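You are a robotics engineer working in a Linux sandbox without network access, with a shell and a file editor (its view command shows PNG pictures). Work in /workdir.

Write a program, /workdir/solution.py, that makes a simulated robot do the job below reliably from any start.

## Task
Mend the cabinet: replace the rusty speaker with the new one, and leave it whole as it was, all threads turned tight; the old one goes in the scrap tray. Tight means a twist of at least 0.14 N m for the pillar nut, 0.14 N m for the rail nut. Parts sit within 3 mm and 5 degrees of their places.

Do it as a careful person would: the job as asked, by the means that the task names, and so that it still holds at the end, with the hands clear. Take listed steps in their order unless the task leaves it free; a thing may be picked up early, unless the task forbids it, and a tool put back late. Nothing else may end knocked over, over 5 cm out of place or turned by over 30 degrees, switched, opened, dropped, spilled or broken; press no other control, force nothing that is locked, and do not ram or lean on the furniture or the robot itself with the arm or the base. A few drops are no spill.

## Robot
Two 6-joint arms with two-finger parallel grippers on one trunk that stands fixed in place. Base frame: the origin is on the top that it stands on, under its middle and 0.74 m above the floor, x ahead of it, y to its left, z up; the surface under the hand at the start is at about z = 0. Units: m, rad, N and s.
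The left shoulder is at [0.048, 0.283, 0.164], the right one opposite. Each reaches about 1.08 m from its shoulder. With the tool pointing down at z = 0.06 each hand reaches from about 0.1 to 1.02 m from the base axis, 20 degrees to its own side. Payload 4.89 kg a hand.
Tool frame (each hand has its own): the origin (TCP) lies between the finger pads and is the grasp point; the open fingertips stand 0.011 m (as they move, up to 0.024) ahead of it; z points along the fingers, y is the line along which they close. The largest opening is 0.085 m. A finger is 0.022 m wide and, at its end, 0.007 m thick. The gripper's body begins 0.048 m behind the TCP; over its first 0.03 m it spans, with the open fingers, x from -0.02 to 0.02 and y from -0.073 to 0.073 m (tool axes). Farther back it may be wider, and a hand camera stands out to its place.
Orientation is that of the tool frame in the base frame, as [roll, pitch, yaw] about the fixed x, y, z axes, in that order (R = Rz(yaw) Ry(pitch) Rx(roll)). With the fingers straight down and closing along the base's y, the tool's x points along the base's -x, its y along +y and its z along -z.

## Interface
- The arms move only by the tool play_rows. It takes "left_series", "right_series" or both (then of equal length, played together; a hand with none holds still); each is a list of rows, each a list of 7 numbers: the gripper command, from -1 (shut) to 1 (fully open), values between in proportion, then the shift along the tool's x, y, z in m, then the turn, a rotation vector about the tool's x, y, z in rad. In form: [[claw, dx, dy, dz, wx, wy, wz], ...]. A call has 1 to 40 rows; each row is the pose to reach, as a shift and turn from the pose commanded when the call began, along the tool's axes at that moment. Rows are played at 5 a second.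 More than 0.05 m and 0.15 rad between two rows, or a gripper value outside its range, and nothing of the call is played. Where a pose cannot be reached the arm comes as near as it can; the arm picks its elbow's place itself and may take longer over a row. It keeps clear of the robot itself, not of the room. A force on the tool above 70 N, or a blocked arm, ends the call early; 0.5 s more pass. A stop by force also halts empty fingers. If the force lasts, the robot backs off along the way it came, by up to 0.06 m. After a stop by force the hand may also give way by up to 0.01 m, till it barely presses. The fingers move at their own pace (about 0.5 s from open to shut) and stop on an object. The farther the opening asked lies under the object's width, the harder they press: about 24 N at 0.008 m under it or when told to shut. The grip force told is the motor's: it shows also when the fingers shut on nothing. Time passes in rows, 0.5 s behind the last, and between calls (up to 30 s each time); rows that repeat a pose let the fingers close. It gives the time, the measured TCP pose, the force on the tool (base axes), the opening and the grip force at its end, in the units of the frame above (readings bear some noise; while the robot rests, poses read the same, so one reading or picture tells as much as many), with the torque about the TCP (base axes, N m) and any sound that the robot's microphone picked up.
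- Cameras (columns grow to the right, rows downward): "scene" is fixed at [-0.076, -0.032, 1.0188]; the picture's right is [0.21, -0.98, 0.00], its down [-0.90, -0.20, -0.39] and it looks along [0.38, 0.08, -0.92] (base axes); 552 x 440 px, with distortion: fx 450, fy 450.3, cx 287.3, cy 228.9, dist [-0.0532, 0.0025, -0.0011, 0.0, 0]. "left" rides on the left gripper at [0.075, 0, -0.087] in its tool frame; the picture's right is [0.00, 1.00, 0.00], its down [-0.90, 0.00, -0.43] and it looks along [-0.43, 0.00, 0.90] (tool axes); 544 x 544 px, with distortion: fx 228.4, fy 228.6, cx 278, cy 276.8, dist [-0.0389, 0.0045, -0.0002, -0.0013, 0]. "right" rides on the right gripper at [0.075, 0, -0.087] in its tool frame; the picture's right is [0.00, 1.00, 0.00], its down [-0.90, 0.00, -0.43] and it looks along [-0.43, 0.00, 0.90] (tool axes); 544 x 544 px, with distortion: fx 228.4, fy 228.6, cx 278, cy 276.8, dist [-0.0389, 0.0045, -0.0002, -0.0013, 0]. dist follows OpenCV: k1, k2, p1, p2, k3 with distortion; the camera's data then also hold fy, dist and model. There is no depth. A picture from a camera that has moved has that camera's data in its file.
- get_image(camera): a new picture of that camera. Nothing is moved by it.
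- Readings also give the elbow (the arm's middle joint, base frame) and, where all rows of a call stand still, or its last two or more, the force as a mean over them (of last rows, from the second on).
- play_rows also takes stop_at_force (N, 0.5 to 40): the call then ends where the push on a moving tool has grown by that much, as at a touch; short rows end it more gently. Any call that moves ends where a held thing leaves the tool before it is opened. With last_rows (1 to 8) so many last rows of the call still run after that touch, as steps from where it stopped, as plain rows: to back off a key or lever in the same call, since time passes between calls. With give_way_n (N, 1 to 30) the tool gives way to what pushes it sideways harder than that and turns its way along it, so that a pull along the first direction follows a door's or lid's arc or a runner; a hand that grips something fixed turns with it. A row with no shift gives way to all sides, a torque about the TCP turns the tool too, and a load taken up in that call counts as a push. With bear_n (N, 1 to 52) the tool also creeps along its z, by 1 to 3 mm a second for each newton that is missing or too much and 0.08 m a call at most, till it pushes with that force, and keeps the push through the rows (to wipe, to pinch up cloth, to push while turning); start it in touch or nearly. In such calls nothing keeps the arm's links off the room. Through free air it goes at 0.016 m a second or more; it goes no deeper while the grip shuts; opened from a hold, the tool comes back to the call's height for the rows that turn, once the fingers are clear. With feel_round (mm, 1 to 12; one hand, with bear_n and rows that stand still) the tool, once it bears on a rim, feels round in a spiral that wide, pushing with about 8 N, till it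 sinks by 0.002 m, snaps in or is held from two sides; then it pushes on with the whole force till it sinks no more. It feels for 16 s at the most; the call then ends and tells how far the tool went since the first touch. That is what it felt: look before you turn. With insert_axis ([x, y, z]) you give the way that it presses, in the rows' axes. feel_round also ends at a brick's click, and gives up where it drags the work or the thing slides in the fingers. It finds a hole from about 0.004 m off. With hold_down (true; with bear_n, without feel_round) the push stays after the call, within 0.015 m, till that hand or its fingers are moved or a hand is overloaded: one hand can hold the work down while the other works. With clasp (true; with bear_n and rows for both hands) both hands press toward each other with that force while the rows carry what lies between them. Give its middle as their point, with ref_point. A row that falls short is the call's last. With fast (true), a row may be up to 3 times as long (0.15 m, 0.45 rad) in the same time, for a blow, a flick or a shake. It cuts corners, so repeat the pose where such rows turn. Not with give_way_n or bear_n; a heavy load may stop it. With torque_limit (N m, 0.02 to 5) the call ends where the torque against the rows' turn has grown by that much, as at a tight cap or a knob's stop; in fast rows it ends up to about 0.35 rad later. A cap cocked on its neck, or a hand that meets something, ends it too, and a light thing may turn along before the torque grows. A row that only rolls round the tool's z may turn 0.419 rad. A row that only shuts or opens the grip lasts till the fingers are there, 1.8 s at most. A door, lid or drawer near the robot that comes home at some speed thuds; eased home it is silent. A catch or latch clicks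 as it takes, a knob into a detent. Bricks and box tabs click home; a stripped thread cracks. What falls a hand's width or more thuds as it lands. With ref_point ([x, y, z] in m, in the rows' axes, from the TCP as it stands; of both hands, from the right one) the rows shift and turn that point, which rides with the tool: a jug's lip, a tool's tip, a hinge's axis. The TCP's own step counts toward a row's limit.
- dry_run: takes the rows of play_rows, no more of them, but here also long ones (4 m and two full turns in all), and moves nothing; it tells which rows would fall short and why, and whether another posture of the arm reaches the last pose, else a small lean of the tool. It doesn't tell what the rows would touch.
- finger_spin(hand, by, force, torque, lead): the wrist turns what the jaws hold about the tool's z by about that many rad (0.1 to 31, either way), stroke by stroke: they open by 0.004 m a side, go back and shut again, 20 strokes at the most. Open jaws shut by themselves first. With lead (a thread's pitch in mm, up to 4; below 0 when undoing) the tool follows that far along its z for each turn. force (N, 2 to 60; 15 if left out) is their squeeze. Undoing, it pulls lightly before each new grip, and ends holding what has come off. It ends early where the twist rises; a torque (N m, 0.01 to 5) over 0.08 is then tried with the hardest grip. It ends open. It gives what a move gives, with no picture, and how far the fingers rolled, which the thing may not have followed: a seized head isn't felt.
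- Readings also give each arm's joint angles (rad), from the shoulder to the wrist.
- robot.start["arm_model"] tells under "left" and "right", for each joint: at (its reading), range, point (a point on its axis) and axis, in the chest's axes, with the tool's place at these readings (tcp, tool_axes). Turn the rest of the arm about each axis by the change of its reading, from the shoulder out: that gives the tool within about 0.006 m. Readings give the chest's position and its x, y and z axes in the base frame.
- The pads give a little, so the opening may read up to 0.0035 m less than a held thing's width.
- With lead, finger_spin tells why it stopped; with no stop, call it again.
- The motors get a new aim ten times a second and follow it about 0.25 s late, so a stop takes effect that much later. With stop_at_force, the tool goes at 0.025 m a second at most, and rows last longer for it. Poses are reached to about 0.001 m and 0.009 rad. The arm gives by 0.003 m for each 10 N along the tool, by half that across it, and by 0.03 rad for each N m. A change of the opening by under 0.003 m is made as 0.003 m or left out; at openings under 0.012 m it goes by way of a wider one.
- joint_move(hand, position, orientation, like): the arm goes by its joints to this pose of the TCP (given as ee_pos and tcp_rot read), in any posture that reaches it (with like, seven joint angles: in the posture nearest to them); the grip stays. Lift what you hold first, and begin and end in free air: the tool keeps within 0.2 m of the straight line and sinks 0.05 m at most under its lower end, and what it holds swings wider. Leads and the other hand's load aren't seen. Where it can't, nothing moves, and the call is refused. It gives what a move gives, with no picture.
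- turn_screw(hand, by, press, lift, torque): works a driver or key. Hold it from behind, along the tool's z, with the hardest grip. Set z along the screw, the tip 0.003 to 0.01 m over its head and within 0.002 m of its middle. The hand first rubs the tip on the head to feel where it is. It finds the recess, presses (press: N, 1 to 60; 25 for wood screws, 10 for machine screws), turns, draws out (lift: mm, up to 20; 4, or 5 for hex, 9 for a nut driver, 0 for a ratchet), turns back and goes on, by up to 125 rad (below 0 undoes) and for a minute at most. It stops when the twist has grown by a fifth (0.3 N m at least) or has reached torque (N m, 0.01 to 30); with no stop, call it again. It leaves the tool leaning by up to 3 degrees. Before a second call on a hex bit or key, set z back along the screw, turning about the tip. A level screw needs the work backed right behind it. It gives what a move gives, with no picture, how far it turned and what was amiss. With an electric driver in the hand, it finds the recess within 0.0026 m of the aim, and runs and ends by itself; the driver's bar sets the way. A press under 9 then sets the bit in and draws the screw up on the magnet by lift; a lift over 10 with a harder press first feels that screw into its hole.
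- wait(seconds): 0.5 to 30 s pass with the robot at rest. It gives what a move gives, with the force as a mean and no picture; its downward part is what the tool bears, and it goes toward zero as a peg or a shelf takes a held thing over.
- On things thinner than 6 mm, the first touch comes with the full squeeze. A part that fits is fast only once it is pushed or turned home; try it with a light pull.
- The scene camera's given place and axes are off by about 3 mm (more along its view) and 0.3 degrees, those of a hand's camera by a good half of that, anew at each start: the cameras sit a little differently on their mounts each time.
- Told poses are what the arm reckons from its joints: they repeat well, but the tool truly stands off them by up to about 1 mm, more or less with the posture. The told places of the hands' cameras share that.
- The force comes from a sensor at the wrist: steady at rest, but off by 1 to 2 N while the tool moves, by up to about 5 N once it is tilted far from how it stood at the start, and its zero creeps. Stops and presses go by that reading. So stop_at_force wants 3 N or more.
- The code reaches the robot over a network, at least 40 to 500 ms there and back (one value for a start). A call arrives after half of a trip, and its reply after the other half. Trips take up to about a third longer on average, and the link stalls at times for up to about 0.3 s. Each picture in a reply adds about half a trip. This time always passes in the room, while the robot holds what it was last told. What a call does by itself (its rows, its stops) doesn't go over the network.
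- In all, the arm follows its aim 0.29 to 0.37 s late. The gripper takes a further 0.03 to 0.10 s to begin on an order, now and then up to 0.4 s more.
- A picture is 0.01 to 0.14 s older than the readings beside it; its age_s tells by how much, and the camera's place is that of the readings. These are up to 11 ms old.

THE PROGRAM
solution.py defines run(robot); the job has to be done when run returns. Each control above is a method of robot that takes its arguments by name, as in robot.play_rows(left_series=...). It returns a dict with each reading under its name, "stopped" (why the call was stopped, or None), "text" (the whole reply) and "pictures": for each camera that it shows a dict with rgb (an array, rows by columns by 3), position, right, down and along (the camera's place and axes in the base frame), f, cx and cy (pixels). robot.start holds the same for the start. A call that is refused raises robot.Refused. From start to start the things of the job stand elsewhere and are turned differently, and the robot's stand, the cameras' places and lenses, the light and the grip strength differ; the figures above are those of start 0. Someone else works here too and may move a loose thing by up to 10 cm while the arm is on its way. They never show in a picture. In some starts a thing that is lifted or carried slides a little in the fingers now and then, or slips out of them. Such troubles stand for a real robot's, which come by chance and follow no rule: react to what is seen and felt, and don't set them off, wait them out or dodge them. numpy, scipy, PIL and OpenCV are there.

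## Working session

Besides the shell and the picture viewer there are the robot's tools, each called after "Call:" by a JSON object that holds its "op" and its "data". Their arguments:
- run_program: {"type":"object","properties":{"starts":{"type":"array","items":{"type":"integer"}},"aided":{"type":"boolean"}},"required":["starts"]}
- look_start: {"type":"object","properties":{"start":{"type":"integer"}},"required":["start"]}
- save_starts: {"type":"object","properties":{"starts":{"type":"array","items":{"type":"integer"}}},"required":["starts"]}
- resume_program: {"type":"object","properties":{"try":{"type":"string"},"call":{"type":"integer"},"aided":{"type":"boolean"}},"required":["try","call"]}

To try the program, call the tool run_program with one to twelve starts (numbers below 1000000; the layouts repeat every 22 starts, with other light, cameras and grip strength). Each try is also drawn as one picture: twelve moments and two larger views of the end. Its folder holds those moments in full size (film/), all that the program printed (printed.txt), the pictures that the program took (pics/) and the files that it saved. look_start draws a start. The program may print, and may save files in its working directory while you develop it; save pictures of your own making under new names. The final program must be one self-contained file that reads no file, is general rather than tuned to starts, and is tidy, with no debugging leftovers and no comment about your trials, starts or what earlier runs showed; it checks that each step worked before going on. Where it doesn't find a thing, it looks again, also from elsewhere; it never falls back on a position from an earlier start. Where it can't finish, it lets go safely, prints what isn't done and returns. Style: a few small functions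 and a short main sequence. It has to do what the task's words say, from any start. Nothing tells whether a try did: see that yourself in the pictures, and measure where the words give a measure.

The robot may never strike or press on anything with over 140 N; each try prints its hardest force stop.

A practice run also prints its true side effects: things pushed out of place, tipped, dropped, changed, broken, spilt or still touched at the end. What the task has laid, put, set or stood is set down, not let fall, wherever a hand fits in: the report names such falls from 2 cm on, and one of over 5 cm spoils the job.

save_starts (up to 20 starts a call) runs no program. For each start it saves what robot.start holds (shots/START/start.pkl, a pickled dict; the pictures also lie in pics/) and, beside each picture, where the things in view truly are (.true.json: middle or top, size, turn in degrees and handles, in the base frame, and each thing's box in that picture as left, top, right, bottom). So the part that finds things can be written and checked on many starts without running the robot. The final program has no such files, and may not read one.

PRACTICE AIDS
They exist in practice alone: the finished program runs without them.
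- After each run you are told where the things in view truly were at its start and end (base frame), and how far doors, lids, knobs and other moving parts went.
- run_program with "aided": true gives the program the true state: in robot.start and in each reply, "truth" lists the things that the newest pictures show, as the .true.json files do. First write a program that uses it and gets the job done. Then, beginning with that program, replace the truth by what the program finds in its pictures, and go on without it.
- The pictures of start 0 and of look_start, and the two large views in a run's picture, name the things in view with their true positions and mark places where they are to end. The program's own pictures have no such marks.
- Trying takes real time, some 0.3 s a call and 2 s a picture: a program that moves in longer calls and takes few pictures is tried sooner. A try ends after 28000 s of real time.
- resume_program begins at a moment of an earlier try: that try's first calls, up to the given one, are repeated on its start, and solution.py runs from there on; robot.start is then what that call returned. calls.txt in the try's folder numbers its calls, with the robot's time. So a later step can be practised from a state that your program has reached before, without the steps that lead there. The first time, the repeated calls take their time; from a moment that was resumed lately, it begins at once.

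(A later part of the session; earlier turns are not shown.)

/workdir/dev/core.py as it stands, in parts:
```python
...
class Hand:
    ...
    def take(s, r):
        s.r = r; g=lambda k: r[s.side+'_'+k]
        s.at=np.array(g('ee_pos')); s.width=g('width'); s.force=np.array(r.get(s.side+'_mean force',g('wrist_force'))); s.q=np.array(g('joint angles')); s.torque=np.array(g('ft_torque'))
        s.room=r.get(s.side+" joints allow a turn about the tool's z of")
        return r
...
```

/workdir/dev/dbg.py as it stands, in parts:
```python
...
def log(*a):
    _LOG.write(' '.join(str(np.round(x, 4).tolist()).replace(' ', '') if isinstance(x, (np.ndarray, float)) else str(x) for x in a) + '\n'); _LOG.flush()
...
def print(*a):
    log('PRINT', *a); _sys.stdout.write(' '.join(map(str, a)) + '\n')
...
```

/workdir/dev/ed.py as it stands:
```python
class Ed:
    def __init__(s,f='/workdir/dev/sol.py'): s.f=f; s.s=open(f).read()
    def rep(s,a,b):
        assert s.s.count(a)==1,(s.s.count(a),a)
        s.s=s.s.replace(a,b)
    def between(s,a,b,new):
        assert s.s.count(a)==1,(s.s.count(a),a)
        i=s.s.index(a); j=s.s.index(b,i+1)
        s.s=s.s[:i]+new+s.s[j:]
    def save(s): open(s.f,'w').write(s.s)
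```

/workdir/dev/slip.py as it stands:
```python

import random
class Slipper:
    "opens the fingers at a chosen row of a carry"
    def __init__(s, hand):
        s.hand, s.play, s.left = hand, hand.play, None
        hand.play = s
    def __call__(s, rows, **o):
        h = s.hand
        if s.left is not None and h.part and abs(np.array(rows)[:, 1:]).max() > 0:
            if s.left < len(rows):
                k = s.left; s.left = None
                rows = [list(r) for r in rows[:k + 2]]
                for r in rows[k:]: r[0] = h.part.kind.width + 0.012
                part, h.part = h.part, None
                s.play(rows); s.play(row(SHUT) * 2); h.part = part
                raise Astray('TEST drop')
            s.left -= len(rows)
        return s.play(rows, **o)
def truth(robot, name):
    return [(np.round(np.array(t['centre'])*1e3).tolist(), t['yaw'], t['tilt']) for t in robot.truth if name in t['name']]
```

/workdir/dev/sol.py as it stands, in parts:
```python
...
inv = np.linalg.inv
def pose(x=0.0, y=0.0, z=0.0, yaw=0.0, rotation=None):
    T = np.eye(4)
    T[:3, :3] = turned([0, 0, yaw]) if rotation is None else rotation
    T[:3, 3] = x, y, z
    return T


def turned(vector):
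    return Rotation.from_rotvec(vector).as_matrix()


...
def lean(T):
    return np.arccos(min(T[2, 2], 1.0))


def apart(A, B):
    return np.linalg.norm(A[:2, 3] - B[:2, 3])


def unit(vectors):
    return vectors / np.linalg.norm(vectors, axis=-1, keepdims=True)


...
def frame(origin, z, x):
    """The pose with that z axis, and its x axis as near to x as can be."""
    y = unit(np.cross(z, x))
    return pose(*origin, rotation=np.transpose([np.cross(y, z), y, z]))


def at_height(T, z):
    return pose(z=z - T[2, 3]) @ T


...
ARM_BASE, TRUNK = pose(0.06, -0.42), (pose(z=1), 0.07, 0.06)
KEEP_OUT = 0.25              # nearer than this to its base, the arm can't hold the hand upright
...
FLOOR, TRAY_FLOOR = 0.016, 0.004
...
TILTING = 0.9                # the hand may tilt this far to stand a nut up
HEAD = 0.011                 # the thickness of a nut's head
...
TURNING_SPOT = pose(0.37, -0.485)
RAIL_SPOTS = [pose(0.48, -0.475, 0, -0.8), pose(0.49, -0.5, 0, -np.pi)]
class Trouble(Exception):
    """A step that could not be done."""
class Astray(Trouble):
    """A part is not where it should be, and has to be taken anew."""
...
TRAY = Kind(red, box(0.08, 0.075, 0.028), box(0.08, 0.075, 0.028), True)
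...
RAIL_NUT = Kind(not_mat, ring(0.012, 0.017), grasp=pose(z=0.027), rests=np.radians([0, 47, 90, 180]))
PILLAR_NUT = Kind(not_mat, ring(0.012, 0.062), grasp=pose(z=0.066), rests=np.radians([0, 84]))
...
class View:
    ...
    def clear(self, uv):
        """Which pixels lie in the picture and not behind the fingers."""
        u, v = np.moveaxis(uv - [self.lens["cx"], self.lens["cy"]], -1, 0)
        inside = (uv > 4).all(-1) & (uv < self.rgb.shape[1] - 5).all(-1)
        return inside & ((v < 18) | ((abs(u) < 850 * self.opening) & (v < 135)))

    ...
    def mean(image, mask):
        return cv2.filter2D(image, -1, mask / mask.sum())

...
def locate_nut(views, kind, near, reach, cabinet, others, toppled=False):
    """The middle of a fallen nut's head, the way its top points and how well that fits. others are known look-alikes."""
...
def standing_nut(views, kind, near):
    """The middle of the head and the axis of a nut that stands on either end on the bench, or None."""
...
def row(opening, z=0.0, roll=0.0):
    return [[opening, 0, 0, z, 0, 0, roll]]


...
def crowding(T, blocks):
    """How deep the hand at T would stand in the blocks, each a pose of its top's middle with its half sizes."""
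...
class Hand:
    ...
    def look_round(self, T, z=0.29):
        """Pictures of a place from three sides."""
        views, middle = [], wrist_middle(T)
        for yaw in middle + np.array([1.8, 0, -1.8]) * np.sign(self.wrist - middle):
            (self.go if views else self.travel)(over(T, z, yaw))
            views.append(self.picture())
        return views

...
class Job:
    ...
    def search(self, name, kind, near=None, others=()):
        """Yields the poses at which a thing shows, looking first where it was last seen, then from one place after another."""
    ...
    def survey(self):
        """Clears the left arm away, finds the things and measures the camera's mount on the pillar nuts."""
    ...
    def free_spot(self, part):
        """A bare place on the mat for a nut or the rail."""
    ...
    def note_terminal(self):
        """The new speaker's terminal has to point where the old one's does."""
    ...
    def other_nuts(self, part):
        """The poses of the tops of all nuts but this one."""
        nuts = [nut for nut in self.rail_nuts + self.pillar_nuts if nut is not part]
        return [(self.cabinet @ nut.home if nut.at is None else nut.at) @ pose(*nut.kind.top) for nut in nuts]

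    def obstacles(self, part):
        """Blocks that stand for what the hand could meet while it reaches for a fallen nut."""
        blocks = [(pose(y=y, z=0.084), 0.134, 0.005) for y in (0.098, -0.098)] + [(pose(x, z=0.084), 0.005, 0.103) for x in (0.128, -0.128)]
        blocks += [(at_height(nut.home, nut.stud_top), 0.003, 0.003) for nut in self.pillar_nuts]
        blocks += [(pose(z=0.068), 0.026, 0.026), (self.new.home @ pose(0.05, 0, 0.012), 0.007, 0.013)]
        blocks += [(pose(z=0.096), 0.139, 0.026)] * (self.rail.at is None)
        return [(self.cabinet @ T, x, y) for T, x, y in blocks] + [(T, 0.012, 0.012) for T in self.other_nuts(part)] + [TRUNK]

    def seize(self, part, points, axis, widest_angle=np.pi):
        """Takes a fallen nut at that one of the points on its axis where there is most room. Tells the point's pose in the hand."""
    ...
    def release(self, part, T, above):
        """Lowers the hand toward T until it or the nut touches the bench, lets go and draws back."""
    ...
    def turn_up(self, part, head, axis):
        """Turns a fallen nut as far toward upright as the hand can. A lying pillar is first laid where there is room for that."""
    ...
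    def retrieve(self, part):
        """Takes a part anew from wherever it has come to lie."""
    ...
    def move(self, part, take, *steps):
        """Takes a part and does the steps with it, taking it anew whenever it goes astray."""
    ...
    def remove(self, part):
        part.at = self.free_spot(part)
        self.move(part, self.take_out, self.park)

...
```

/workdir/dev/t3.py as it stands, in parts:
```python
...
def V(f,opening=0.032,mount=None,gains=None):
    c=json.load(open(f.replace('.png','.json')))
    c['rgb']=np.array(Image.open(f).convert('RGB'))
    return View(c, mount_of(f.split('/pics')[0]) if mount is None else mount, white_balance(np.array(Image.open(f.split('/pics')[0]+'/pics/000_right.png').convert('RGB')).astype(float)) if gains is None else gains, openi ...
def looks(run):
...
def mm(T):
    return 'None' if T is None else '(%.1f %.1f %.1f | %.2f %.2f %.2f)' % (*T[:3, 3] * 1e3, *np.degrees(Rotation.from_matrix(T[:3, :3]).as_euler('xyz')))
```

View /tmp/m.png

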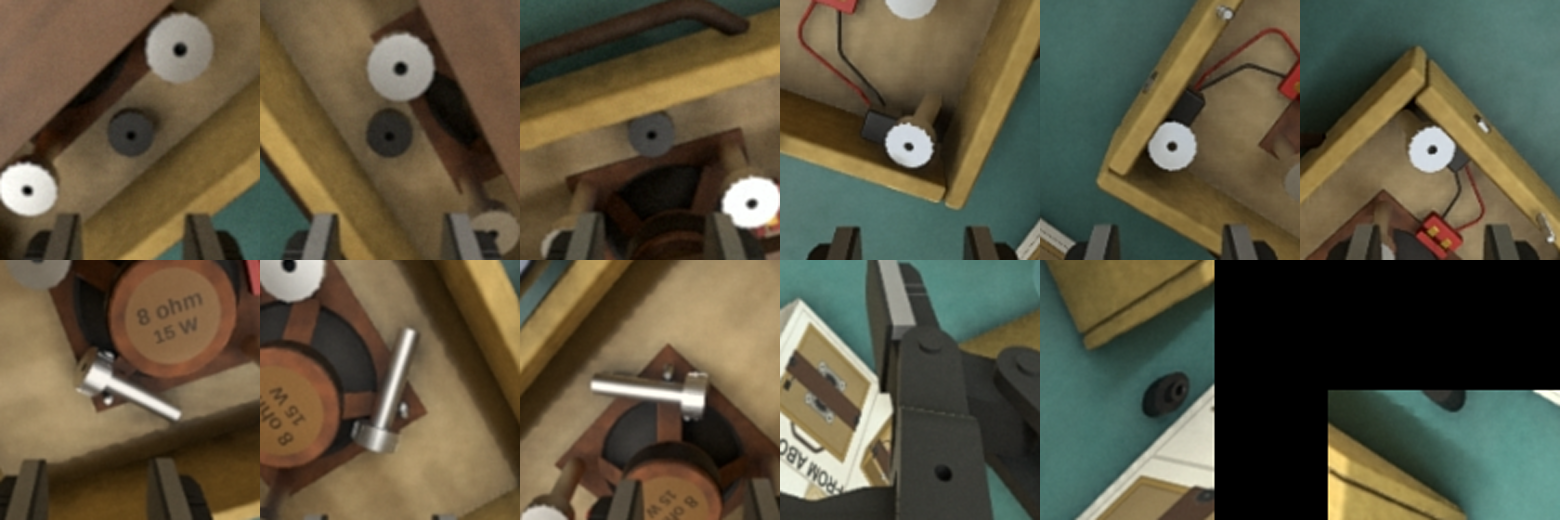

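```bash
cd /workdir/dev; cat > e43.py <<'E'
from ed import Ed
e=Ed()
e.rep('''def heading(T):''','''def pitched(angle):
    return pose(rotation=turned([0, angle, 0]))


def heading(T):''')
e.rep("pose(rotation=turned([0, 0.1 * a, 0]))","pitched(0.1 * a)")
e.rep('''TURNING_SPOT = pose(0.37, -0.485)
''','''TURNING_SPOT = pose(0.37, -0.485)
FARTHER_OFF = [pose(0.36, -0.2), pose(0.36, -0.46), pose(0.36, 0.08), pose(0.15, -0.2), pose(0.18, 0.2)]
''')
e.rep('''            if self.play(rows, **options):
                if options:
                    return True
                break
        if np.linalg.norm(self.pose[:3, 3] - target[:3, 3]) > 0.02:
            raise Trouble("the hand did not get where it was sent")
        return False
''','''            if self.play(rows, **options) and options:
                return True
            if np.abs(self.pose - way[i + len(rows) - 1]).max() > 0.1 or np.linalg.norm((self.pose - way[i + len(rows) - 1])[:, 3]) > 0.02:
                raise Trouble("the hand did not get where it was sent")
        return False
''')
e.between('''    def seize(''','''    def release(''','''    def seize(self, part, points, axis, least_angle, best_angle=np.pi):
        """Takes a fallen nut at that one of the points on its axis, and from that side, where there is most room.

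        Tells the angle by which the nut's top points off the hand's z toward the camera, and how far the hand stopped short.
        """
        def cost(T, angle):
            return (crowding(T @ pose(z=0.012), blocks) + 0.03 * lean(T) ** 2 + 0.05 * np.linalg.norm(T[:3, 3] - np.mean(points, 0))
                    + 0.1 * max(angle - best_angle, 0) + 0.01 * sum(np.abs(T - miss)[:, 3].max() < 0.01 and lean(inv(T) @ miss) < 0.3 for miss in self.misses))
        hand, blocks, nut = self.hand, self.obstacles(part), frame([0, 0, 0], axis, [0.01, 0, -1])
        ways = [(nut @ pose(yaw=roll) @ pitched(-angle), angle) for roll in np.arange(48) * np.pi / 24 for angle in np.arange(least_angle, np.pi, 0.09)]
        grasp, angle = min(((pose(*point) @ T, angle) for T, angle in ways if lean(T) < 0.62 for point in points), key=lambda way: cost(*way))
        hand.travel(grasp @ pose(z=0.12), part.kind.opening + 0.002)
        if hand.go(grasp @ pose(z=0.003), step=0.005, stop_at_force=5):
            hand.play(row(hand.asked, 0.002))
        self.misses.append(grasp)
        hand.hold(part, 0.014)
        short = (inv(grasp) @ hand.aim)[2, 3]
        if hand.go(hand.aim @ pose(z=0.08), step=0.01, stop_at_force=8):
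            raise Astray(f"the {part.name} doesn't come free")
        self.misses.clear()
        return angle, short

''')
e.between('''        if part.kind is PILLAR_NUT and axis[2] < 0.6 and not room:''','''    def retrieve(''','''        if part.kind is PILLAR_NUT and axis[2] < 0.6 and not room:
            angle, _ = self.seize(part, head - np.outer(np.linspace(0, length, 7), axis), axis, -np.pi)
            self.release(part, TURNING_SPOT @ pose(-length / 2, 0, 0.02, np.pi * (angle < 0)), 0.04)
        else:
            angle, short = self.seize(part, [head], axis, -0.54, TILTING - 0.1 if room else np.pi)
            spot = TURNING_SPOT @ pose(z=length + HEAD / 2, yaw=np.pi * (angle > -0.1))
            self.release(part, spot @ pitched(-min(angle, TILTING)) @ pose(z=short), 0.02)

    def spot_nut(self, part, near):
        """Looks for a fallen nut near a place, then farther off. Tells the middle of its head and the pictures that show it."""
        for place in near, self.cabinet, *FARTHER_OFF:
            views = self.hand.look_round(place)
            head, _, score = locate_nut(views, part.kind, place, 0.15, self.cabinet, self.other_nuts(part))
            if score > 0.2:
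                return head, views
        raise Trouble(f"the {part.name} isn't found")

    def right_nut(self, part, near):
        """Finds a fallen nut and sees to it that it stands upright on the bench, within reach. Tells where."""
        for _ in range(6):
            head, views = self.spot_nut(part, near)
            near = pose(*head[:2], 0, -1.8)
            close = self.hand.look_round(near, max(head[2] + 0.12, 0.15))
            standing = standing_nut(close, part.kind, near)
            head, axis = standing or locate_nut(views + close, part.kind, near, 0.02, self.cabinet, self.other_nuts(part), toppled=True)[:2]
            if standing and axis[2] > 0 and apart(near, ARM_BASE) > KEEP_OUT + 0.005:
                return near
            self.turn_up(part, head, axis)
            near = TURNING_SPOT
        raise Trouble(f"the {part.name} can't be stood up")

''')
e.save()
E
python3 e43.py; cat > c17.py <<'E'
from t3 import *
import sol,time
class H:
    def __init__(s): s.aim=np.eye(4); s.asked=0.03
    def travel(s,T,o=None): s.aim=T
    def go(s,T,**k):
        s.aim=T
        if k.get('step')==0.005: print('  grasp',mm(T),'crowd %.4f'%crowding(T@pose(z=0.009),j.obstacles(part)))
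        return False
    def touch(s,T): s.aim=T; print('  touch',mm(T))
    def hold(s,*a): pass
    def let_go(s,*a): pass
    def play(s,*a): pass
sol.Hand=lambda *a:H()
for cab,rail,i,h,a in [((0.216,-0.031,-109),0,0,[0.278,-0.058,0.0275],[0,0,1.]),((0.185,-0.034,-88),1,5,[0.12,-0.021,0.031],[-0.8,-0.59,0.11]),((0.196,-0.034,-93),1,5,[0.258,-0.149,0.0725],[0,0,1.]),
   ((0.214,-0.002,-88),0,1,[0.382,-0.1,0.0055],[0,0,-1.]),((0.214,-0.002,-88),0,1,[0.37,-0.485,0.0055],[0,0,-1.]),((0.214,-0.002,-88),1,2,[0.36,-0.49,0.0115],[0.86,0.5,0.1]),((0.214,-0.002,-88),1,2,[0.25,-0.3,0.0115],[-0.36,-0.93,0.1]),((0.214,-0.002,-88),1,0,[0.25,-0.3,0.012],[0.52,0.52,0.68]),((0.214,-0.002,-88),1,0,[0.37,-0.485,0.011],[-1,0,0.])]:
    j=sol.Job(None); j.cabinet=pose(*cab[:2],0,np.radians(cab[2])); j.rail.at=RAIL_SPOTS[0] if rail else None
    part=(j.rail_nuts+j.pillar_nuts)[i]
    t=time.time(); print(part.name,h,a); j.turn_up(part,np.array(h),unit(np.array(a))); print('  %.1fs'%(time.time()-t))
for run,nears in (('../runs/027_start82',[(0.336,-0.549)]),):
    ls=[x for x in looks(run) if 'right_nut' in x[1]]
    vs=[V(f,w) for f,l,a,w in ls]
    print(sol.locate_nut(vs[:3],RAIL_NUT,pose(*nears[0]),0.15,pose(0.2,-0.03),[pose(0.386,-0.56)]))
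E
python3 c17.py
```

```text
rail nut [0.278, -0.058, 0.0275] [0, 0, 1.0]
  grasp (278.5 -58.1 30.5 | 0.00 -10.31 165.00) crowd 0.0207
  touch (370.5 -485.0 6.5 | 0.00 -10.31 180.00)
  0.9s
pillar nut [0.12, -0.021, 0.031] [-0.8, -0.59, 0.11]
  grasp (120.8 -20.4 33.8 | -0.36 18.97 36.33) crowd 0.0314
  touch (344.5 -485.0 12.0 | 0.00 0.00 180.00)
  1.9s
pillar nut [0.258, -0.149, 0.0725] [0, 0, 1.0]
  grasp (258.0 -149.0 75.5 | 0.00 0.00 0.00) crowd 0.0209
  touch (370.0 -485.0 51.5 | 0.00 0.00 180.00)
  0.8s
rail nut [0.382, -0.1, 0.0055] [0, 0, -1.0]
  grasp (382.2 -100.1 8.5 | 0.00 4.67 -22.50) crowd 0.0000
  touch (372.3 -485.0 5.4 | 0.00 -51.57 180.00)
  0.5s
rail nut [0.37, -0.485, 0.0055] [0, 0, -1.0]
  grasp (369.4 -483.6 8.1 | 0.00 30.46 112.50) crowd 0.0000
  touch (372.3 -485.0 5.4 | 0.00 -51.57 180.00)
  0.5s
pillar nut [0.36, -0.49, 0.0115] [0.86, 0.5, 0.1]
  grasp (361.4 -489.2 14.0 | -0.34 32.69 29.96) crowd 0.0000
  touch (372.3 -485.0 50.4 | 0.00 -51.57 180.00)
  0.2s
pillar nut [0.25, -0.3, 0.0115] [-0.36, -0.93, 0.1]
  grasp (259.2 -276.1 11.9 | 0.54 -3.87 -111.14) crowd 0.0000
  touch (344.5 -485.0 12.0 | 0.00 0.00 0.00)
  2.2s
rail nut [0.25, -0.3, 0.012] [0.52, 0.52, 0.68]
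  grasp (250.4 -299.6 14.9 | -0.41 11.14 44.55) crowd 0.0000
  touch (371.8 -485.0 5.9 | 0.00 -36.10 180.00)
  0.3s
rail nut [0.37, -0.485, 0.011] [-1, 0, 0.0]
  grasp (368.8 -486.1 13.6 | -24.22 21.13 170.79) crowd 0.0000
  touch (372.3 -485.0 5.4 | 0.00 -51.57 180.00)
  0.2s
[array([ 0.3366874 , -0.54919921,  0.0115    ]), array([0., 0., 1.]), np.float64(0.5436338159691367)]/workdir/dev/sol.py:41: RuntimeWarning: invalid value encountered in arccos
  return np.arccos(min(T[2, 2], 1.0))
```

```bash
cd /workdir/dev; python3 - <<'E'
from ed import Ed
e=Ed()
e.rep("return np.arccos(min(T[2, 2], 1.0))","return np.arccos(np.clip(T[2, 2], -1, 1))")
e.rep("if np.abs(self.pose - way[i + len(rows) - 1]).max() > 0.1 or np.linalg.norm((self.pose - way[i + len(rows) - 1])[:, 3]) > 0.02:","if gap(self.pose, way[i + len(rows) - 1]) > 0.02:")
e.rep('''def unit(vectors):''','''def gap(A, B):
    return np.linalg.norm(A[:3, 3] - B[:3, 3])


def unit(vectors):''')
e.rep("np.linalg.norm(seen[:3, 3] - T[:3, 3]) < 0.005","gap(seen, T) < 0.005")
e.between('''        def cost(T, angle):''','''        hand, blocks, nut =''','''        def cost(T, angle):
            awkward = 0.03 * lean(T) ** 2 + 0.2 * T[2, 1] ** 2 + 0.05 * gap(T, pose(*np.mean(points, 0))) + 0.1 * max(angle - best_angle, 0)
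            tried = sum(gap(T, miss) < 0.01 and np.abs(T - miss).max() < 0.3 for miss in self.misses)
            return crowding(T @ pose(z=0.012), blocks) + awkward + 0.01 * tried

''')
e.save()
E
python3 c17.py | grep grasp; cat > tr3.py <<'E'
def _run(robot):
    global _job
    job = _job = Job(robot); job.slip = Slipper(job.hand); hand = job.hand
    rnd = random.Random(int(hand.pose[0, 3] * 1e5) + int(hand.gains[0] * 1e4))
    job.survey()
    def dropping(part, take, k, *steps):
        def first(p):
            job.slip.left = k; take(p)
        log('TRIAL', part.name, k); n = robot.n
        job.move(part, first, *steps); job.slip.left = None
        print('ok', part.name, k, robot.n - n)
    r, p = rnd.choice(job.rail_nuts), rnd.choice(job.pillar_nuts)
    _unscrew = unscrew
    def quiet(h, kind):
        k, job.slip.left = job.slip.left, None
        _unscrew(h, kind); job.slip.left = k
    globals()['unscrew'] = quiet
    try:
        r.at = job.free_spot(r); dropping(r, job.take_out, rnd.randint(12, 18), job.park)
        job.remove([n for n in job.rail_nuts if n is not r][0])
        job.rail.at = job.free_spot(job.rail); dropping(job.rail, job.take_out, rnd.randint(5, 14), job.park)
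        for q in job.pillar_nuts:
            if q is p:
                p.at = job.free_spot(p); dropping(p, job.take_out, rnd.randint(12, 17), job.park)
            else: job.remove(q)
        job.old.at = at_height(next(job.search("scrap tray", TRAY)), TRAY_FLOOR); job.note_terminal()
        dropping(job.old, job.take_out, rnd.randint(6, 12), job.scrap)
        dropping(job.new, job.pick_up, rnd.randint(7, 13), job.put_in, job.fasten)
    except (Trouble, robot.Refused) as t:
        print('FAILED', t)
E
sed -i "s/raise Astray('TEST drop')/raise Astray('.')/" slip.py
cp sol.py sol_v8.py; cat sol.py dbg.py slip.py nutdrop.py tr3.py > ../solution.py
```

```text
  grasp (278.5 -58.1 30.5 | 0.00 -10.31 165.00) crowd 0.0207
  grasp (120.8 -20.4 33.8 | -0.36 18.97 36.33) crowd 0.0314
  grasp (258.0 -149.0 75.5 | 0.00 0.00 0.00) crowd 0.0209
  grasp (382.2 -100.1 8.5 | 0.00 4.67 -22.50) crowd 0.0000
  grasp (369.4 -483.6 8.1 | 0.00 30.46 112.50) crowd 0.0000
  grasp (361.4 -489.2 14.0 | -0.34 32.69 29.96) crowd 0.0000
  grasp (259.2 -276.1 11.9 | 0.54 -3.87 -111.14) crowd 0.0000
  grasp (250.4 -299.6 14.9 | -0.41 11.14 44.55) crowd 0.0000
  grasp (369.3 -485.0 13.9 | 0.00 12.65 180.00) crowd 0.0000
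```

Call:
{"op": "run_program", "data": {"starts": [52,53,54,55,56,57,58,59,60,61,62,63], "aided": true}}

```text
start 52: the program ran to its end; ended at 302 s after 140 calls; force stops 0; side effects: none; picture: runs/031_start52/film.png
truly, at the start (base frame, m): practice cabinet middle [0.192, -0.064, 0.054], turned -87.0 degrees; new speaker middle [0.061, 0.161, 0.026], turned -79.0 degrees; back rail middle [0.18, -0.065, 0.09], turned -87.0 degrees; pillar nut middle [0.136, -0.025, 0.05], turned -87.0 degrees; pillar nut middle [0.22, -0.021, 0.05], turned -87.0 degrees; pillar nut middle [0.14, -0.109, 0.05], turned -87.0 degrees; pillar nut middle [0.224, -0.105, 0.05], turned -87.0 degrees; rail nut middle [0.174, 0.064, 0.104], turned -87.0 degrees; rail nut middle [0.186, -0.194, 0.104], turned -87.0 degrees; rusty speaker middle [0.18, -0.065, 0.042], turned -87.0 degrees; scrap tray top [0.243, 0.25, 0.004], turned -90.0 degrees; leaflet middle [0.461, -0.054, 0.133], turned -89.0 degrees
truly, at the end (base frame, m): practice cabinet middle [0.192, -0.064, 0.054], turned -87.0 degrees; new speaker middle [0.061, 0.161, 0.026], turned -79.0 degrees; back rail middle [0.18, -0.064, 0.09], turned -87.0 degrees; pillar nut middle [0.136, -0.024, 0.05], turned -87.0 degrees; pillar nut middle [0.22, -0.021, 0.05], turned -87.0 degrees; pillar nut middle [0.14, -0.108, 0.05], turned -87.0 degrees; pillar nut middle [0.223, -0.104, 0.05], turned -87.0 degrees; rail nut middle [0.178, -0.151, 0.026], turned 178.0 degrees; rail nut middle [0.185, -0.193, 0.104], turned -87.0 degrees; rusty speaker middle [0.18, -0.064, 0.042], turned -87.0 degrees; scrap tray top [0.243, 0.25, 0.004], turned -90.0 degrees; leaflet middle [0.461, -0.054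, 0.133], turned -89.0 degrees; scrap tray middle [0.243, 0.25, 0.014], turned -90.0 degrees
.
the fingers missed the rail nut
the fingers missed the rail nut
the fingers missed the rail nut
the fingers missed the rail nut
the fingers missed the rail nut
FAILED the rail nut keeps going astray

start 53: the program ran to its end; ended at 1081 s after 423 calls; force stops 0; side effects: none; picture: runs/031_start53/film.png
truly, at the start (base frame, m): practice cabinet middle [0.207, -0.024, 0.054], turned -79.0 degrees; new speaker middle [0.034, 0.246, 0.026], turned -77.0 degrees; back rail middle [0.195, -0.026, 0.09], turned -79.0 degrees; pillar nut middle [0.146, 0.007, 0.05], turned -79.0 degrees; pillar nut middle [0.228, 0.023, 0.05], turned -79.0 degrees; pillar nut middle [0.162, -0.076, 0.05], turned -79.0 degrees; pillar nut middle [0.244, -0.059, 0.05], turned -79.0 degrees; rail nut middle [0.17, 0.1, 0.104], turned -79.0 degrees; rail nut middle [0.22, -0.153, 0.104], turned -79.0 degrees; rusty speaker middle [0.195, -0.026, 0.042], turned -79.0 degrees; scrap tray top [0.243, 0.25, 0.004], turned -90.0 degrees; leaflet middle [0.536, -0.149, 0.133], turned -86.0 degrees
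truly, at the end (base frame, m): practice cabinet middle [0.206, -0.025, 0.054], turned -79.0 degrees; new speaker middle [0.194, -0.027, 0.042], turned -79.0 degrees; back rail middle [0.48, -0.474, 0.006], turned -46.0 degrees; rail nut middle [0.386, -0.559, 0.009], turned -9.0 degrees; rusty speaker middle [0.243, 0.249, 0.03], turned -90.0 degrees; scrap tray middle [0.243, 0.25, 0.014], turned -90.0 degrees; leaflet middle [0.536, -0.149, 0.133], turned -86.0 degrees
.
ok rail nut 14 81
.
ok rail 12 51
.
the pillar nut doesn't come free
ok pillar nut 14 63
.
ok rusty speaker 7 33
.
ok new speaker 11 48

start 54: the program ran to its end; ended at 204 s after 85 calls; force stops 0; side effects: none; picture: runs/031_start54/film.png
truly, at the start (base frame, m): practice cabinet middle [0.235, -0.028, 0.054], turned -109.0 degrees; new speaker middle [0.067, 0.231, 0.026], turned -72.0 degrees; back rail middle [0.223, -0.024, 0.09], turned -109.0 degrees; pillar nut middle [0.197, 0.029, 0.05], turned -109.0 degrees; pillar nut middle [0.277, 0.002, 0.05], turned -109.0 degrees; pillar nut middle [0.17, -0.05, 0.05], turned -109.0 degrees; pillar nut middle [0.249, -0.078, 0.05], turned -109.0 degrees; rail nut middle [0.266, 0.098, 0.104], turned -109.0 degrees; rail nut middle [0.181, -0.146, 0.104], turned -109.0 degrees; rusty speaker middle [0.223, -0.024, 0.042], turned -109.0 degrees; scrap tray top [0.243, 0.25, 0.004], turned -90.0 degrees; leaflet middle [0.515, 0.032, 0.133], turned -89.0 degrees; scrap tray middle [0.243, 0.25, 0.014], turned -90.0 degrees
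truly, at the end (base frame, m): practice cabinet middle [0.235, -0.028, 0.054], turned -109.0 degrees; new speaker middle [0.067, 0.231, 0.026], turned -72.0 degrees; back rail middle [0.223, -0.024, 0.09], turned -109.0 degrees; pillar nut middle [0.197, 0.029, 0.05], turned -109.0 degrees; pillar nut middle [0.276, 0.002, 0.05], turned -109.0 degrees; pillar nut middle [0.169, -0.05, 0.05], turned -109.0 degrees; pillar nut middle [0.249, -0.078, 0.05], turned -109.0 degrees; rail nut middle [0.265, 0.098, 0.104], turned -109.0 degrees; rail nut middle [0.376, -0.484, 0.011], turned 50.0 degrees; rusty speaker middle [0.223, -0.024, 0.042], turned -109.0 degrees; scrap tray top [0.243, 0.25, 0.004], turned -90.0 degrees
.
FAILED the hand did not get where it was sent

start 55: the program ran to its end; ended at 328 s after 143 calls; force stops 0; side effects: none; picture: runs/031_start55/film.png
truly, at the start (base frame, m): practice cabinet middle [0.207, -0.043, 0.054], turned -101.0 degrees; new speaker middle [0.06, 0.194, 0.026], turned -69.0 degrees; back rail middle [0.195, -0.041, 0.09], turned -101.0 degrees; pillar nut middle [0.161, 0.008, 0.05], turned -101.0 degrees; pillar nut middle [0.244, -0.008, 0.05], turned -101.0 degrees; pillar nut middle [0.145, -0.074, 0.05], turned -101.0 degrees; pillar nut middle [0.228, -0.09, 0.05], turned -101.0 degrees; rail nut middle [0.219, 0.086, 0.104], turned -101.0 degrees; rail nut middle [0.17, -0.168, 0.104], turned -101.0 degrees; rusty speaker middle [0.195, -0.041, 0.042], turned -101.0 degrees; scrap tray top [0.243, 0.25, 0.004], turned -90.0 degrees; leaflet middle [0.504, -0.068, 0.133], turned -92.0 degrees; scrap tray middle [0.243, 0.25, 0.014], turned -90.0 degrees
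truly, at the end (base frame, m): practice cabinet middle [0.207, -0.044, 0.054], turned -101.0 degrees; new speaker middle [0.06, 0.194, 0.026], turned -69.0 degrees; back rail middle [0.194, -0.041, 0.09], turned -101.0 degrees; pillar nut middle [0.161, 0.008, 0.05], turned -101.0 degrees; pillar nut middle [0.244, -0.008, 0.05], turned -101.0 degrees; pillar nut middle [0.145, -0.074, 0.05], turned -101.0 degrees; pillar nut middle [0.228, -0.09, 0.05], turned -101.0 degrees; rail nut middle [0.219, 0.085, 0.104], turned -101.0 degrees; rail nut middle [0.157, -0.212, 0.011], turned 81.0 degrees; rusty speaker middle [0.194, -0.041, 0.042], turned -101.0 degrees; scrap tray top [0.243, 0.25, 0.004], turned -90.0 degrees; leaflet middle [0.504, -0.068, 0.133], turned -92.0 degrees; scrap tray middle [0.243, 0.25, 0.014], turned -90.0 degrees
.
the fingers missed the rail nut
the fingers missed the rail nut
the fingers missed the rail nut
the fingers missed the rail nut
the fingers missed the rail nut
FAILED the rail nut keeps going astray

start 56: the program ran to its end; ended at 323 s after 143 calls; force stops 0; side effects: none; picture: runs/031_start56/film.png
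truly, at the start (base frame, m): practice cabinet middle [0.223, -0.008, 0.054], turned -87.0 degrees; new speaker middle [0.047, 0.23, 0.026], turned -86.0 degrees; back rail middle [0.21, -0.009, 0.09], turned -87.0 degrees; pillar nut middle [0.166, 0.031, 0.05], turned -87.0 degrees; pillar nut middle [0.25, 0.035, 0.05], turned -87.0 degrees; pillar nut middle [0.17, -0.053, 0.05], turned -87.0 degrees; pillar nut middle [0.254, -0.048, 0.05], turned -87.0 degrees; rail nut middle [0.203, 0.12, 0.104], turned -87.0 degrees; rail nut middle [0.217, -0.138, 0.104], turned -87.0 degrees; rusty speaker middle [0.21, -0.009, 0.042], turned -87.0 degrees; scrap tray top [0.243, 0.25, 0.004], turned -90.0 degrees; leaflet middle [0.53, 0.04, 0.133], turned -100.0 degrees; scrap tray middle [0.243, 0.25, 0.014], turned -90.0 degrees
truly, at the end (base frame, m): practice cabinet middle [0.223, -0.008, 0.054], turned -87.0 degrees; new speaker middle [0.047, 0.23, 0.026], turned -86.0 degrees; back rail middle [0.21, -0.009, 0.09], turned -87.0 degrees; pillar nut middle [0.166, 0.031, 0.05], turned -87.0 degrees; pillar nut middle [0.25, 0.036, 0.05], turned -87.0 degrees; pillar nut middle [0.17, -0.053, 0.05], turned -87.0 degrees; pillar nut middle [0.254, -0.048, 0.05], turned -87.0 degrees; rail nut middle [0.281, -0.007, 0.027], turned 179.0 degrees; rail nut middle [0.217, -0.138, 0.104], turned -87.0 degrees; rusty speaker middle [0.21, -0.009, 0.042], turned -87.0 degrees; scrap tray top [0.243, 0.25, 0.004], turned -90.0 degrees; leaflet middle [0.53, 0.04, 0.133], turned -100.0 degrees; scrap tray middle [0.243, 0.25, 0.014], turned -90.0 degrees
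.
the fingers missed the rail nut
the fingers missed the rail nut
the fingers missed the rail nut
the fingers missed the rail nut
the fingers missed the rail nut
FAILED the rail nut keeps going astray

start 57: the program ran to its end; ended at 1054 s after 485 calls; force stops 0; side effects: none; picture: runs/031_start57/film.png
truly, at the start (base frame, m): practice cabinet middle [0.197, -0.017, 0.054], turned -81.0 degrees; new speaker middle [0.064, 0.208, 0.026], turned -91.0 degrees; back rail middle [0.185, -0.019, 0.09], turned -81.0 degrees; pillar nut middle [0.137, 0.016, 0.05], turned -81.0 degrees; pillar nut middle [0.22, 0.029, 0.05], turned -81.0 degrees; pillar nut middle [0.15, -0.067, 0.05], turned -81.0 degrees; pillar nut middle [0.233, -0.054, 0.05], turned -81.0 degrees; rail nut middle [0.165, 0.108, 0.104], turned -81.0 degrees; rail nut middle [0.205, -0.146, 0.104], turned -81.0 degrees; rusty speaker middle [0.185, -0.019, 0.042], turned -81.0 degrees; scrap tray top [0.243, 0.25, 0.004], turned -90.0 degrees; leaflet middle [0.526, -0.059, 0.133], turned -80.0 degrees; scrap tray middle [0.243, 0.25, 0.014], turned -90.0 degrees
truly, at the end (base frame, m): practice cabinet middle [0.197, -0.018, 0.054], turned -81.0 degrees; new speaker middle [0.184, -0.02, 0.042], turned -81.0 degrees; back rail middle [0.481, -0.476, 0.006], turned -46.0 degrees; rail nut middle [0.335, -0.55, 0.009], turned 122.0 degrees; rail nut middle [0.386, -0.559, 0.009], turned -36.0 degrees; rusty speaker middle [0.244, 0.249, 0.03], turned -90.0 degrees; scrap tray middle [0.243, 0.25, 0.014], turned -90.0 degrees; leaflet middle [0.526, -0.059, 0.133], turned -80.0 degrees
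.
ok rail nut 16 113
.
the rail doesn't stand where it was put
ok rail 13 60
.
ok pillar nut 17 84
.
ok rusty speaker 6 34
.
ok new speaker 9 48

start 58: the program ran to its end; ended at 935 s after 377 calls; force stops 0; side effects: none; picture: runs/031_start58/film.png
truly, at the start (base frame, m): practice cabinet middle [0.187, -0.048, 0.054], turned -91.0 degrees; new speaker middle [0.059, 0.238, 0.026], turned -44.0 degrees; back rail middle [0.174, -0.047, 0.09], turned -91.0 degrees; pillar nut middle [0.133, -0.005, 0.05], turned -91.0 degrees; pillar nut middle [0.217, -0.006, 0.05], turned -91.0 degrees; pillar nut middle [0.132, -0.089, 0.05], turned -91.0 degrees; pillar nut middle [0.216, -0.09, 0.05], turned -91.0 degrees; rail nut middle [0.176, 0.082, 0.104], turned -91.0 degrees; rail nut middle [0.173, -0.176, 0.104], turned -91.0 degrees; rusty speaker middle [0.174, -0.047, 0.042], turned -91.0 degrees; scrap tray top [0.243, 0.25, 0.004], turned -90.0 degrees; leaflet middle [0.549, -0.137, 0.133], turned -94.0 degrees
truly, at the end (base frame, m): practice cabinet middle [0.186, -0.048, 0.054], turned -91.0 degrees; new speaker middle [0.059, 0.238, 0.026], turned -44.0 degrees; back rail middle [0.48, -0.475, 0.006], turned -46.0 degrees; pillar nut middle [0.098, -0.139, 0.025], turned -30.0 degrees; pillar nut middle [0.216, -0.007, 0.05], turned -91.0 degrees; pillar nut middle [0.313, -0.35, 0.031], turned -36.0 degrees; pillar nut middle [0.321, -0.394, 0.031], turned -13.0 degrees; rail nut middle [0.336, -0.55, 0.009], turned -40.0 degrees; rail nut middle [0.384, -0.559, 0.009], turned -13.0 degrees; rusty speaker middle [0.174, -0.048, 0.042], turned -91.0 degrees; scrap tray top [0.243, 0.25, 0.004], turned -90.0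 degrees; scrap tray middle [0.243, 0.25, 0.014], turned -90.0 degrees; leaflet middle [0.549, -0.137, 0.133], turned -94.0 degrees
.
ok rail nut 14 82
.
ok rail 7 51
.
the pillar nut slipped out of the fingers
the fingers missed the pillar nut
the pillar nut slipped out of the fingers
the fingers missed the pillar nut
the fingers missed the pillar nut
FAILED the pillar nut keeps going astray

start 59: the program ran to its end; ended at 835 s after 361 calls; force stops 0; side effects: none; picture: runs/031_start59/film.png
truly, at the start (base frame, m): practice cabinet middle [0.216, -0.032, 0.054], turned -97.0 degrees; back rail middle [0.204, -0.031, 0.09], turned -97.0 degrees; pillar nut middle [0.167, 0.016, 0.05], turned -97.0 degrees; pillar nut middle [0.251, 0.006, 0.05], turned -97.0 degrees; pillar nut middle [0.157, -0.067, 0.05], turned -97.0 degrees; pillar nut middle [0.241, -0.078, 0.05], turned -97.0 degrees; rail nut middle [0.219, 0.097, 0.104], turned -97.0 degrees; rail nut middle [0.188, -0.159, 0.104], turned -97.0 degrees; rusty speaker middle [0.204, -0.031, 0.042], turned -97.0 degrees; scrap tray top [0.243, 0.25, 0.004], turned -90.0 degrees; leaflet middle [0.512, -0.075, 0.133], turned -77.0 degrees; scrap tray middle [0.243, 0.25, 0.014], turned -90.0 degrees
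truly, at the end (base frame, m): practice cabinet middle [0.216, -0.033, 0.054], turned -97.0 degrees; new speaker middle [0.029, 0.207, 0.026], turned -87.0 degrees; back rail middle [0.48, -0.475, 0.006], turned -46.0 degrees; pillar nut middle [0.131, -0.011, 0.025], turned 70.0 degrees; pillar nut middle [0.25, 0.005, 0.05], turned -97.0 degrees; pillar nut middle [0.314, -0.35, 0.031], turned -37.0 degrees; pillar nut middle [0.321, -0.394, 0.031], turned -58.0 degrees; rusty speaker middle [0.203, -0.031, 0.042], turned -97.0 degrees; scrap tray top [0.243, 0.25, 0.004], turned -90.0 degrees; scrap tray middle [0.243, 0.25, 0.014], turned -90.0 degrees; leaflet middle [0.512, -0.075, 0.133], turned -77.0 degrees
.
ok rail nut 17 85
.
ok rail 11 36
.
the fingers missed the pillar nut
the fingers missed the pillar nut
the fingers missed the pillar nut
the fingers missed the pillar nut
the fingers missed the pillar nut
FAILED the pillar nut keeps going astray

start 60: the program ran to its end; ended at 190 s after 85 calls; force stops 0; side effects: none; picture: runs/031_start60/film.png
truly, at the start (base frame, m): practice cabinet middle [0.201, -0.047, 0.054], turned -89.0 degrees; new speaker middle [0.07, 0.19, 0.026], turned -99.0 degrees; back rail middle [0.188, -0.047, 0.09], turned -89.0 degrees; pillar nut middle [0.145, -0.006, 0.05], turned -89.0 degrees; pillar nut middle [0.229, -0.004, 0.05], turned -89.0 degrees; pillar nut middle [0.147, -0.09, 0.05], turned -89.0 degrees; pillar nut middle [0.231, -0.088, 0.05], turned -89.0 degrees; rail nut middle [0.185, 0.082, 0.104], turned -89.0 degrees; rail nut middle [0.191, -0.176, 0.104], turned -89.0 degrees; rusty speaker middle [0.188, -0.047, 0.042], turned -89.0 degrees; scrap tray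 top [0.243, 0.25, 0.004], turned -90.0 degrees; leaflet middle [0.548, 0.067, 0.133], turned -92.0 degrees; scrap tray middle [0.243, 0.25, 0.014], turned -90.0 degrees
truly, at the end (base frame, m): practice cabinet middle [0.201, -0.047, 0.054], turned -89.0 degrees; new speaker middle [0.07, 0.19, 0.026], turned -99.0 degrees; back rail middle [0.188, -0.048, 0.09], turned -89.0 degrees; pillar nut middle [0.145, -0.007, 0.05], turned -89.0 degrees; pillar nut middle [0.229, -0.005, 0.05], turned -89.0 degrees; pillar nut middle [0.147, -0.091, 0.05], turned -89.0 degrees; pillar nut middle [0.231, -0.089, 0.05], turned -89.0 degrees; rail nut middle [0.185, 0.081, 0.104], turned -89.0 degrees; rail nut middle [0.371, -0.485, 0.009], turned -36.0 degrees; rusty speaker middle [0.188, -0.048, 0.042], turned -89.0 degrees; scrap tray top [0.243, 0.25, 0.004], turned -90.0 degrees
.
FAILED the hand did not get where it was sent

start 61: the program ran to its end; ended at 349 s after 148 calls; force stops 0; side effects: cab pillar is still touched; picture: runs/031_start61/film.png
truly, at the start (base frame, m): practice cabinet middle [0.204, -0.055, 0.054], turned -97.0 degrees; new speaker middle [0.063, 0.197, 0.026], turned -78.0 degrees; back rail middle [0.192, -0.054, 0.09], turned -97.0 degrees; pillar nut middle [0.155, -0.007, 0.05], turned -97.0 degrees; pillar nut middle [0.238, -0.017, 0.05], turned -97.0 degrees; pillar nut middle [0.145, -0.09, 0.05], turned -97.0 degrees; pillar nut middle [0.228, -0.1, 0.05], turned -97.0 degrees; rail nut middle [0.207, 0.074, 0.104], turned -97.0 degrees; rail nut middle [0.176, -0.182, 0.104], turned -97.0 degrees; rusty speaker middle [0.192, -0.054, 0.042], turned -97.0 degrees; scrap tray top [0.243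, 0.25, 0.004], turned -90.0 degrees; leaflet middle [0.548, -0.001, 0.133], turned -84.0 degrees
truly, at the end (base frame, m): practice cabinet middle [0.194, -0.061, 0.054], turned -100.0 degrees; new speaker middle [0.063, 0.197, 0.026], turned -78.0 degrees; back rail middle [0.182, -0.059, 0.09], turned -100.0 degrees; pillar nut middle [0.147, -0.011, 0.05], turned -99.0 degrees; pillar nut middle [0.23, -0.025, 0.05], turned -99.0 degrees; pillar nut middle [0.134, -0.094, 0.05], turned -99.0 degrees; pillar nut middle [0.216, -0.108, 0.05], turned -87.0 degrees; rail nut middle [0.233, -0.13, 0.025], turned -46.0 degrees; rail nut middle [0.161, -0.187, 0.104], turned -99.0 degrees; rusty speaker middle [0.182, -0.059, 0.042], turned -100.0 degrees; scrap tray top [0.243, 0.25, 0.004], turned -90.0 degrees; leaflet middle [0.548, -0.001, 0.133], turned -84.0 degrees; scrap tray middle [0.243, 0.25, 0.014], turned -90.0 degrees
.
the rail nut doesn't come free
the rail nut slipped out of the fingers
the fingers missed the rail nut
the fingers missed the rail nut
the fingers missed the rail nut
FAILED the rail nut keeps going astray

start 62: the program ran to its end; ended at 503 s after 212 calls; force stops 2, the hardest at 70 N; side effects: none; picture: runs/031_start62/film.png
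truly, at the start (base frame, m): practice cabinet middle [0.204, -0.012, 0.054], turned -92.0 degrees; new speaker middle [0.072, 0.261, 0.026], turned -92.0 degrees; back rail middle [0.191, -0.012, 0.09], turned -92.0 degrees; pillar nut middle [0.151, 0.032, 0.05], turned -92.0 degrees; pillar nut middle [0.235, 0.029, 0.05], turned -92.0 degrees; pillar nut middle [0.148, -0.052, 0.05], turned -92.0 degrees; pillar nut middle [0.231, -0.055, 0.05], turned -92.0 degrees; rail nut middle [0.196, 0.117, 0.104], turned -92.0 degrees; rail nut middle [0.186, -0.14, 0.104], turned -92.0 degrees; rusty speaker middle [0.191, -0.012, 0.042], turned -92.0 degrees; scrap tray top [0.243, 0.25, 0.004], turned -90.0 degrees; leaflet middle [0.539, -0.083, 0.133], turned -87.0 degrees; scrap tray middle [0.243, 0.25, 0.014], turned -90.0 degrees
truly, at the end (base frame, m): practice cabinet middle [0.194, -0.008, 0.054], turned -95.0 degrees; new speaker middle [0.072, 0.261, 0.026], turned -92.0 degrees; back rail middle [0.274, -0.17, 0.026], turned -129.0 degrees; pillar nut middle [0.143, 0.038, 0.05], turned -95.0 degrees; pillar nut middle [0.227, 0.031, 0.05], turned -95.0 degrees; pillar nut middle [0.136, -0.045, 0.05], turned -95.0 degrees; pillar nut middle [0.22, -0.053, 0.05], turned -95.0 degrees; rail nut middle [0.386, -0.561, 0.009], turned -37.0 degrees; rusty speaker middle [0.182, -0.007, 0.042], turned -95.0 degrees; scrap tray top [0.243, 0.25, 0.004], turned -90.0 degrees; leaflet middle [0.539, -0.083, 0.133], turned -87.0 degrees; scrap tray middle [0.243, 0.25, 0.014], turned -90.0 degrees
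.
ok rail nut 14 85
.
the fingers missed the rail
the fingers missed the rail
the fingers missed the rail
the fingers missed the rail
the rail slipped out of the fingers
FAILED the rail keeps going astray

start 63: the program ran to its end; ended at 352 s after 143 calls; force stops 0; side effects: none; picture: runs/031_start63/film.png
truly, at the start (base frame, m): practice cabinet middle [0.225, -0.016, 0.054], turned -91.0 degrees; back rail middle [0.212, -0.015, 0.09], turned -91.0 degrees; pillar nut middle [0.171, 0.027, 0.05], turned -91.0 degrees; pillar nut middle [0.255, 0.026, 0.05], turned -91.0 degrees; pillar nut middle [0.169, -0.057, 0.05], turned -91.0 degrees; pillar nut middle [0.253, -0.058, 0.05], turned -91.0 degrees; rail nut middle [0.214, 0.114, 0.104], turned -91.0 degrees; rail nut middle [0.21, -0.144, 0.104], turned -91.0 degrees; rusty speaker middle [0.212, -0.015, 0.042], turned -91.0 degrees; leaflet middle [0.5, -0.026, 0.133], turned -79.0 degrees
truly, at the end (base frame, m): practice cabinet middle [0.224, -0.015, 0.054], turned -91.0 degrees; new speaker middle [0.029, 0.23, 0.026], turned -86.0 degrees; back rail middle [0.212, -0.015, 0.09], turned -91.0 degrees; pillar nut middle [0.17, 0.027, 0.05], turned -91.0 degrees; pillar nut middle [0.254, 0.026, 0.05], turned -91.0 degrees; pillar nut middle [0.169, -0.057, 0.05], turned -91.0 degrees; pillar nut middle [0.253, -0.058, 0.05], turned -91.0 degrees; rail nut middle [0.269, -0.12, 0.027], turned -60.0 degrees; rail nut middle [0.21, -0.144, 0.104], turned -91.0 degrees; rusty speaker middle [0.212, -0.015, 0.042], turned -91.0 degrees; leaflet middle [0.5, -0.026, 0.133], turned -79.0 degrees; scrap tray middle [0.243, 0.25, 0.014], turned -90.0 degrees
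.
the fingers missed the rail nut
the fingers missed the rail nut
the fingers missed the rail nut
the fingers missed the rail nut
the fingers missed the rail nut
FAILED the rail nut keeps going astray
```

```bash
cd /workdir; f() { sed -E 's/ F \[[^]]*\] T \[[^]]*\]//; s/the force on the tool changed by as much//; s/\{.stop_at_force.: /s/' | cut -c1-100; }; for s in 54 60; do echo "== $s"; grep -B5 "FAILED" runs/031_start$s/log.txt | f; done; for s in 52 55 56 59 63; do echo "== $s"; grep -B8 "PRINT the fingers missed" runs/031_start$s/log.txt | grep -E " est |STOP" | f | head -6; done
```

```text
== 54
    = locate_nut [377.85, -486.34, 11.0] [778.23, -627.98, 0.0] 0.5
   est [376, -484, 11] t90 s0.50 true [376, -484, 11] t90
83 go.play t200 [375.8,-485.2,199.5] q-1.97 w32.8 g0   
84 go.play t203 [426.0,-524.1,200.1] q-0.75 w32.8 g0   
85 go.play t204 [428.1,-523.5,177.5] q-0.74 w32.8 g0   
PRINT FAILED the hand did not get where it was sent
== 60
    = bore [370.46, -485.58, 17.0]
82 go.play t181 [370.0,-484.2,200.6] q-1.98 w32.5 g0   
83 go.play t185 [347.1,-429.0,200.4] q-4.25 w35.3 g0   
84 go.play t186 [346.8,-429.9,109.2] q-4.25 w35.3 g0   
85 go.play t190 [358.3,-457.8,57.9] q-4.24 w35.3 g0 s5}  
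PRINT FAILED the hand did not get where it was sent
== 52
   est [224, -115, 105] t93 s0.22 true [178, -151, 26] t47
53 go.play t138 [225.9,-116.9,116.4] q-1.26 w34.8 g0 s5} STOP4:   
   est [236, -176, 44] t180 s0.46 true [178, -151, 26] t47
74 go.play t176 [241.6,-177.2,107.2] q-0.11 w34.8 g0 s5} STOP13:  
   est [236, -175, 54] t90 s0.43 true [178, -151, 26] t47
95 go.play t216 [235.3,-174.9,107.5] q-2.98 w34.8 g0 s5} STOP16:  
== 55
   est [157, -212, 11] t90 s0.36 true [157, -212, 11] t90
56 go.play t148 [110.2,-194.1,88.1] q-3.05 w34.7 g0 s5} STOP8:   
   est [154, -50, 59] t90 s0.18 true [157, -212, 11] t90
77 go.play t193 [147.2,-42.0,116.7] q-4.96 w34.7 g0 s5} STOP15:  
   est [223, -162, 51] t90 s0.29 true [157, -212, 11] t90
98 go.play t236 [216.8,-161.4,107.7] q-3.28 w34.7 g0 s5} STOP15:  
== 56
   est [266, -118, 53] t90 s0.41 true [281, -7, 27] t90
56 go.play t147 [261.6,-119.1,107.2] q-3.03 w34.7 g0 s5} STOP16:  
   est [266, -118, 53] t90 s0.40 true [281, -7, 27] t90
77 go.play t189 [281.9,-115.6,109.0] q-2.97 w35.2 g0 s5} STOP15:  
   est [266, -118, 55] t90 s0.41 true [281, -7, 27] t90
98 go.play t232 [260.9,-119.1,107.2] q-3.00 w35.2 g0 s5} STOP16:  
== 59
   est [132, -10, 25] t84 s0.19 true [131, -11, 25] t84
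274 go.play t660 [137.4,-26.3,103.1] q-4.98 w34.8 g0 s5} STOP11:  
   est [132, -13, 27] t89 s0.26 true [131, -11, 25] t84
295 go.play t702 [138.8,1.4,105.4] q-2.07 w34.8 g0 s5} STOP8:   
   est [132, -10, 26] t84 s0.22 true [131, -11, 25] t84
316 go.play t745 [143.0,34.2,102.9] q-1.85 w34.8 g0 s5} STOP8:   
== 63
   est [260, -127, 58] t90 s0.33 true [269, -120, 27] t61
56 go.play t162 [259.9,-127.2,107.6] q-0.08 w34.7 g0 s5} STOP17:  
   est [259, -128, 57] t90 s0.43 true [269, -120, 27] t61
77 go.play t208 [278.8,-129.9,109.4] q-0.11 w34.7 g0 s5} STOP16:  
   est [259, -128, 55] t90 s0.40 true [269, -120, 27] t61
98 go.play t253 [226.3,-122.3,138.0] q-0.14 w34.7 g0 s5} STOP8:   
```

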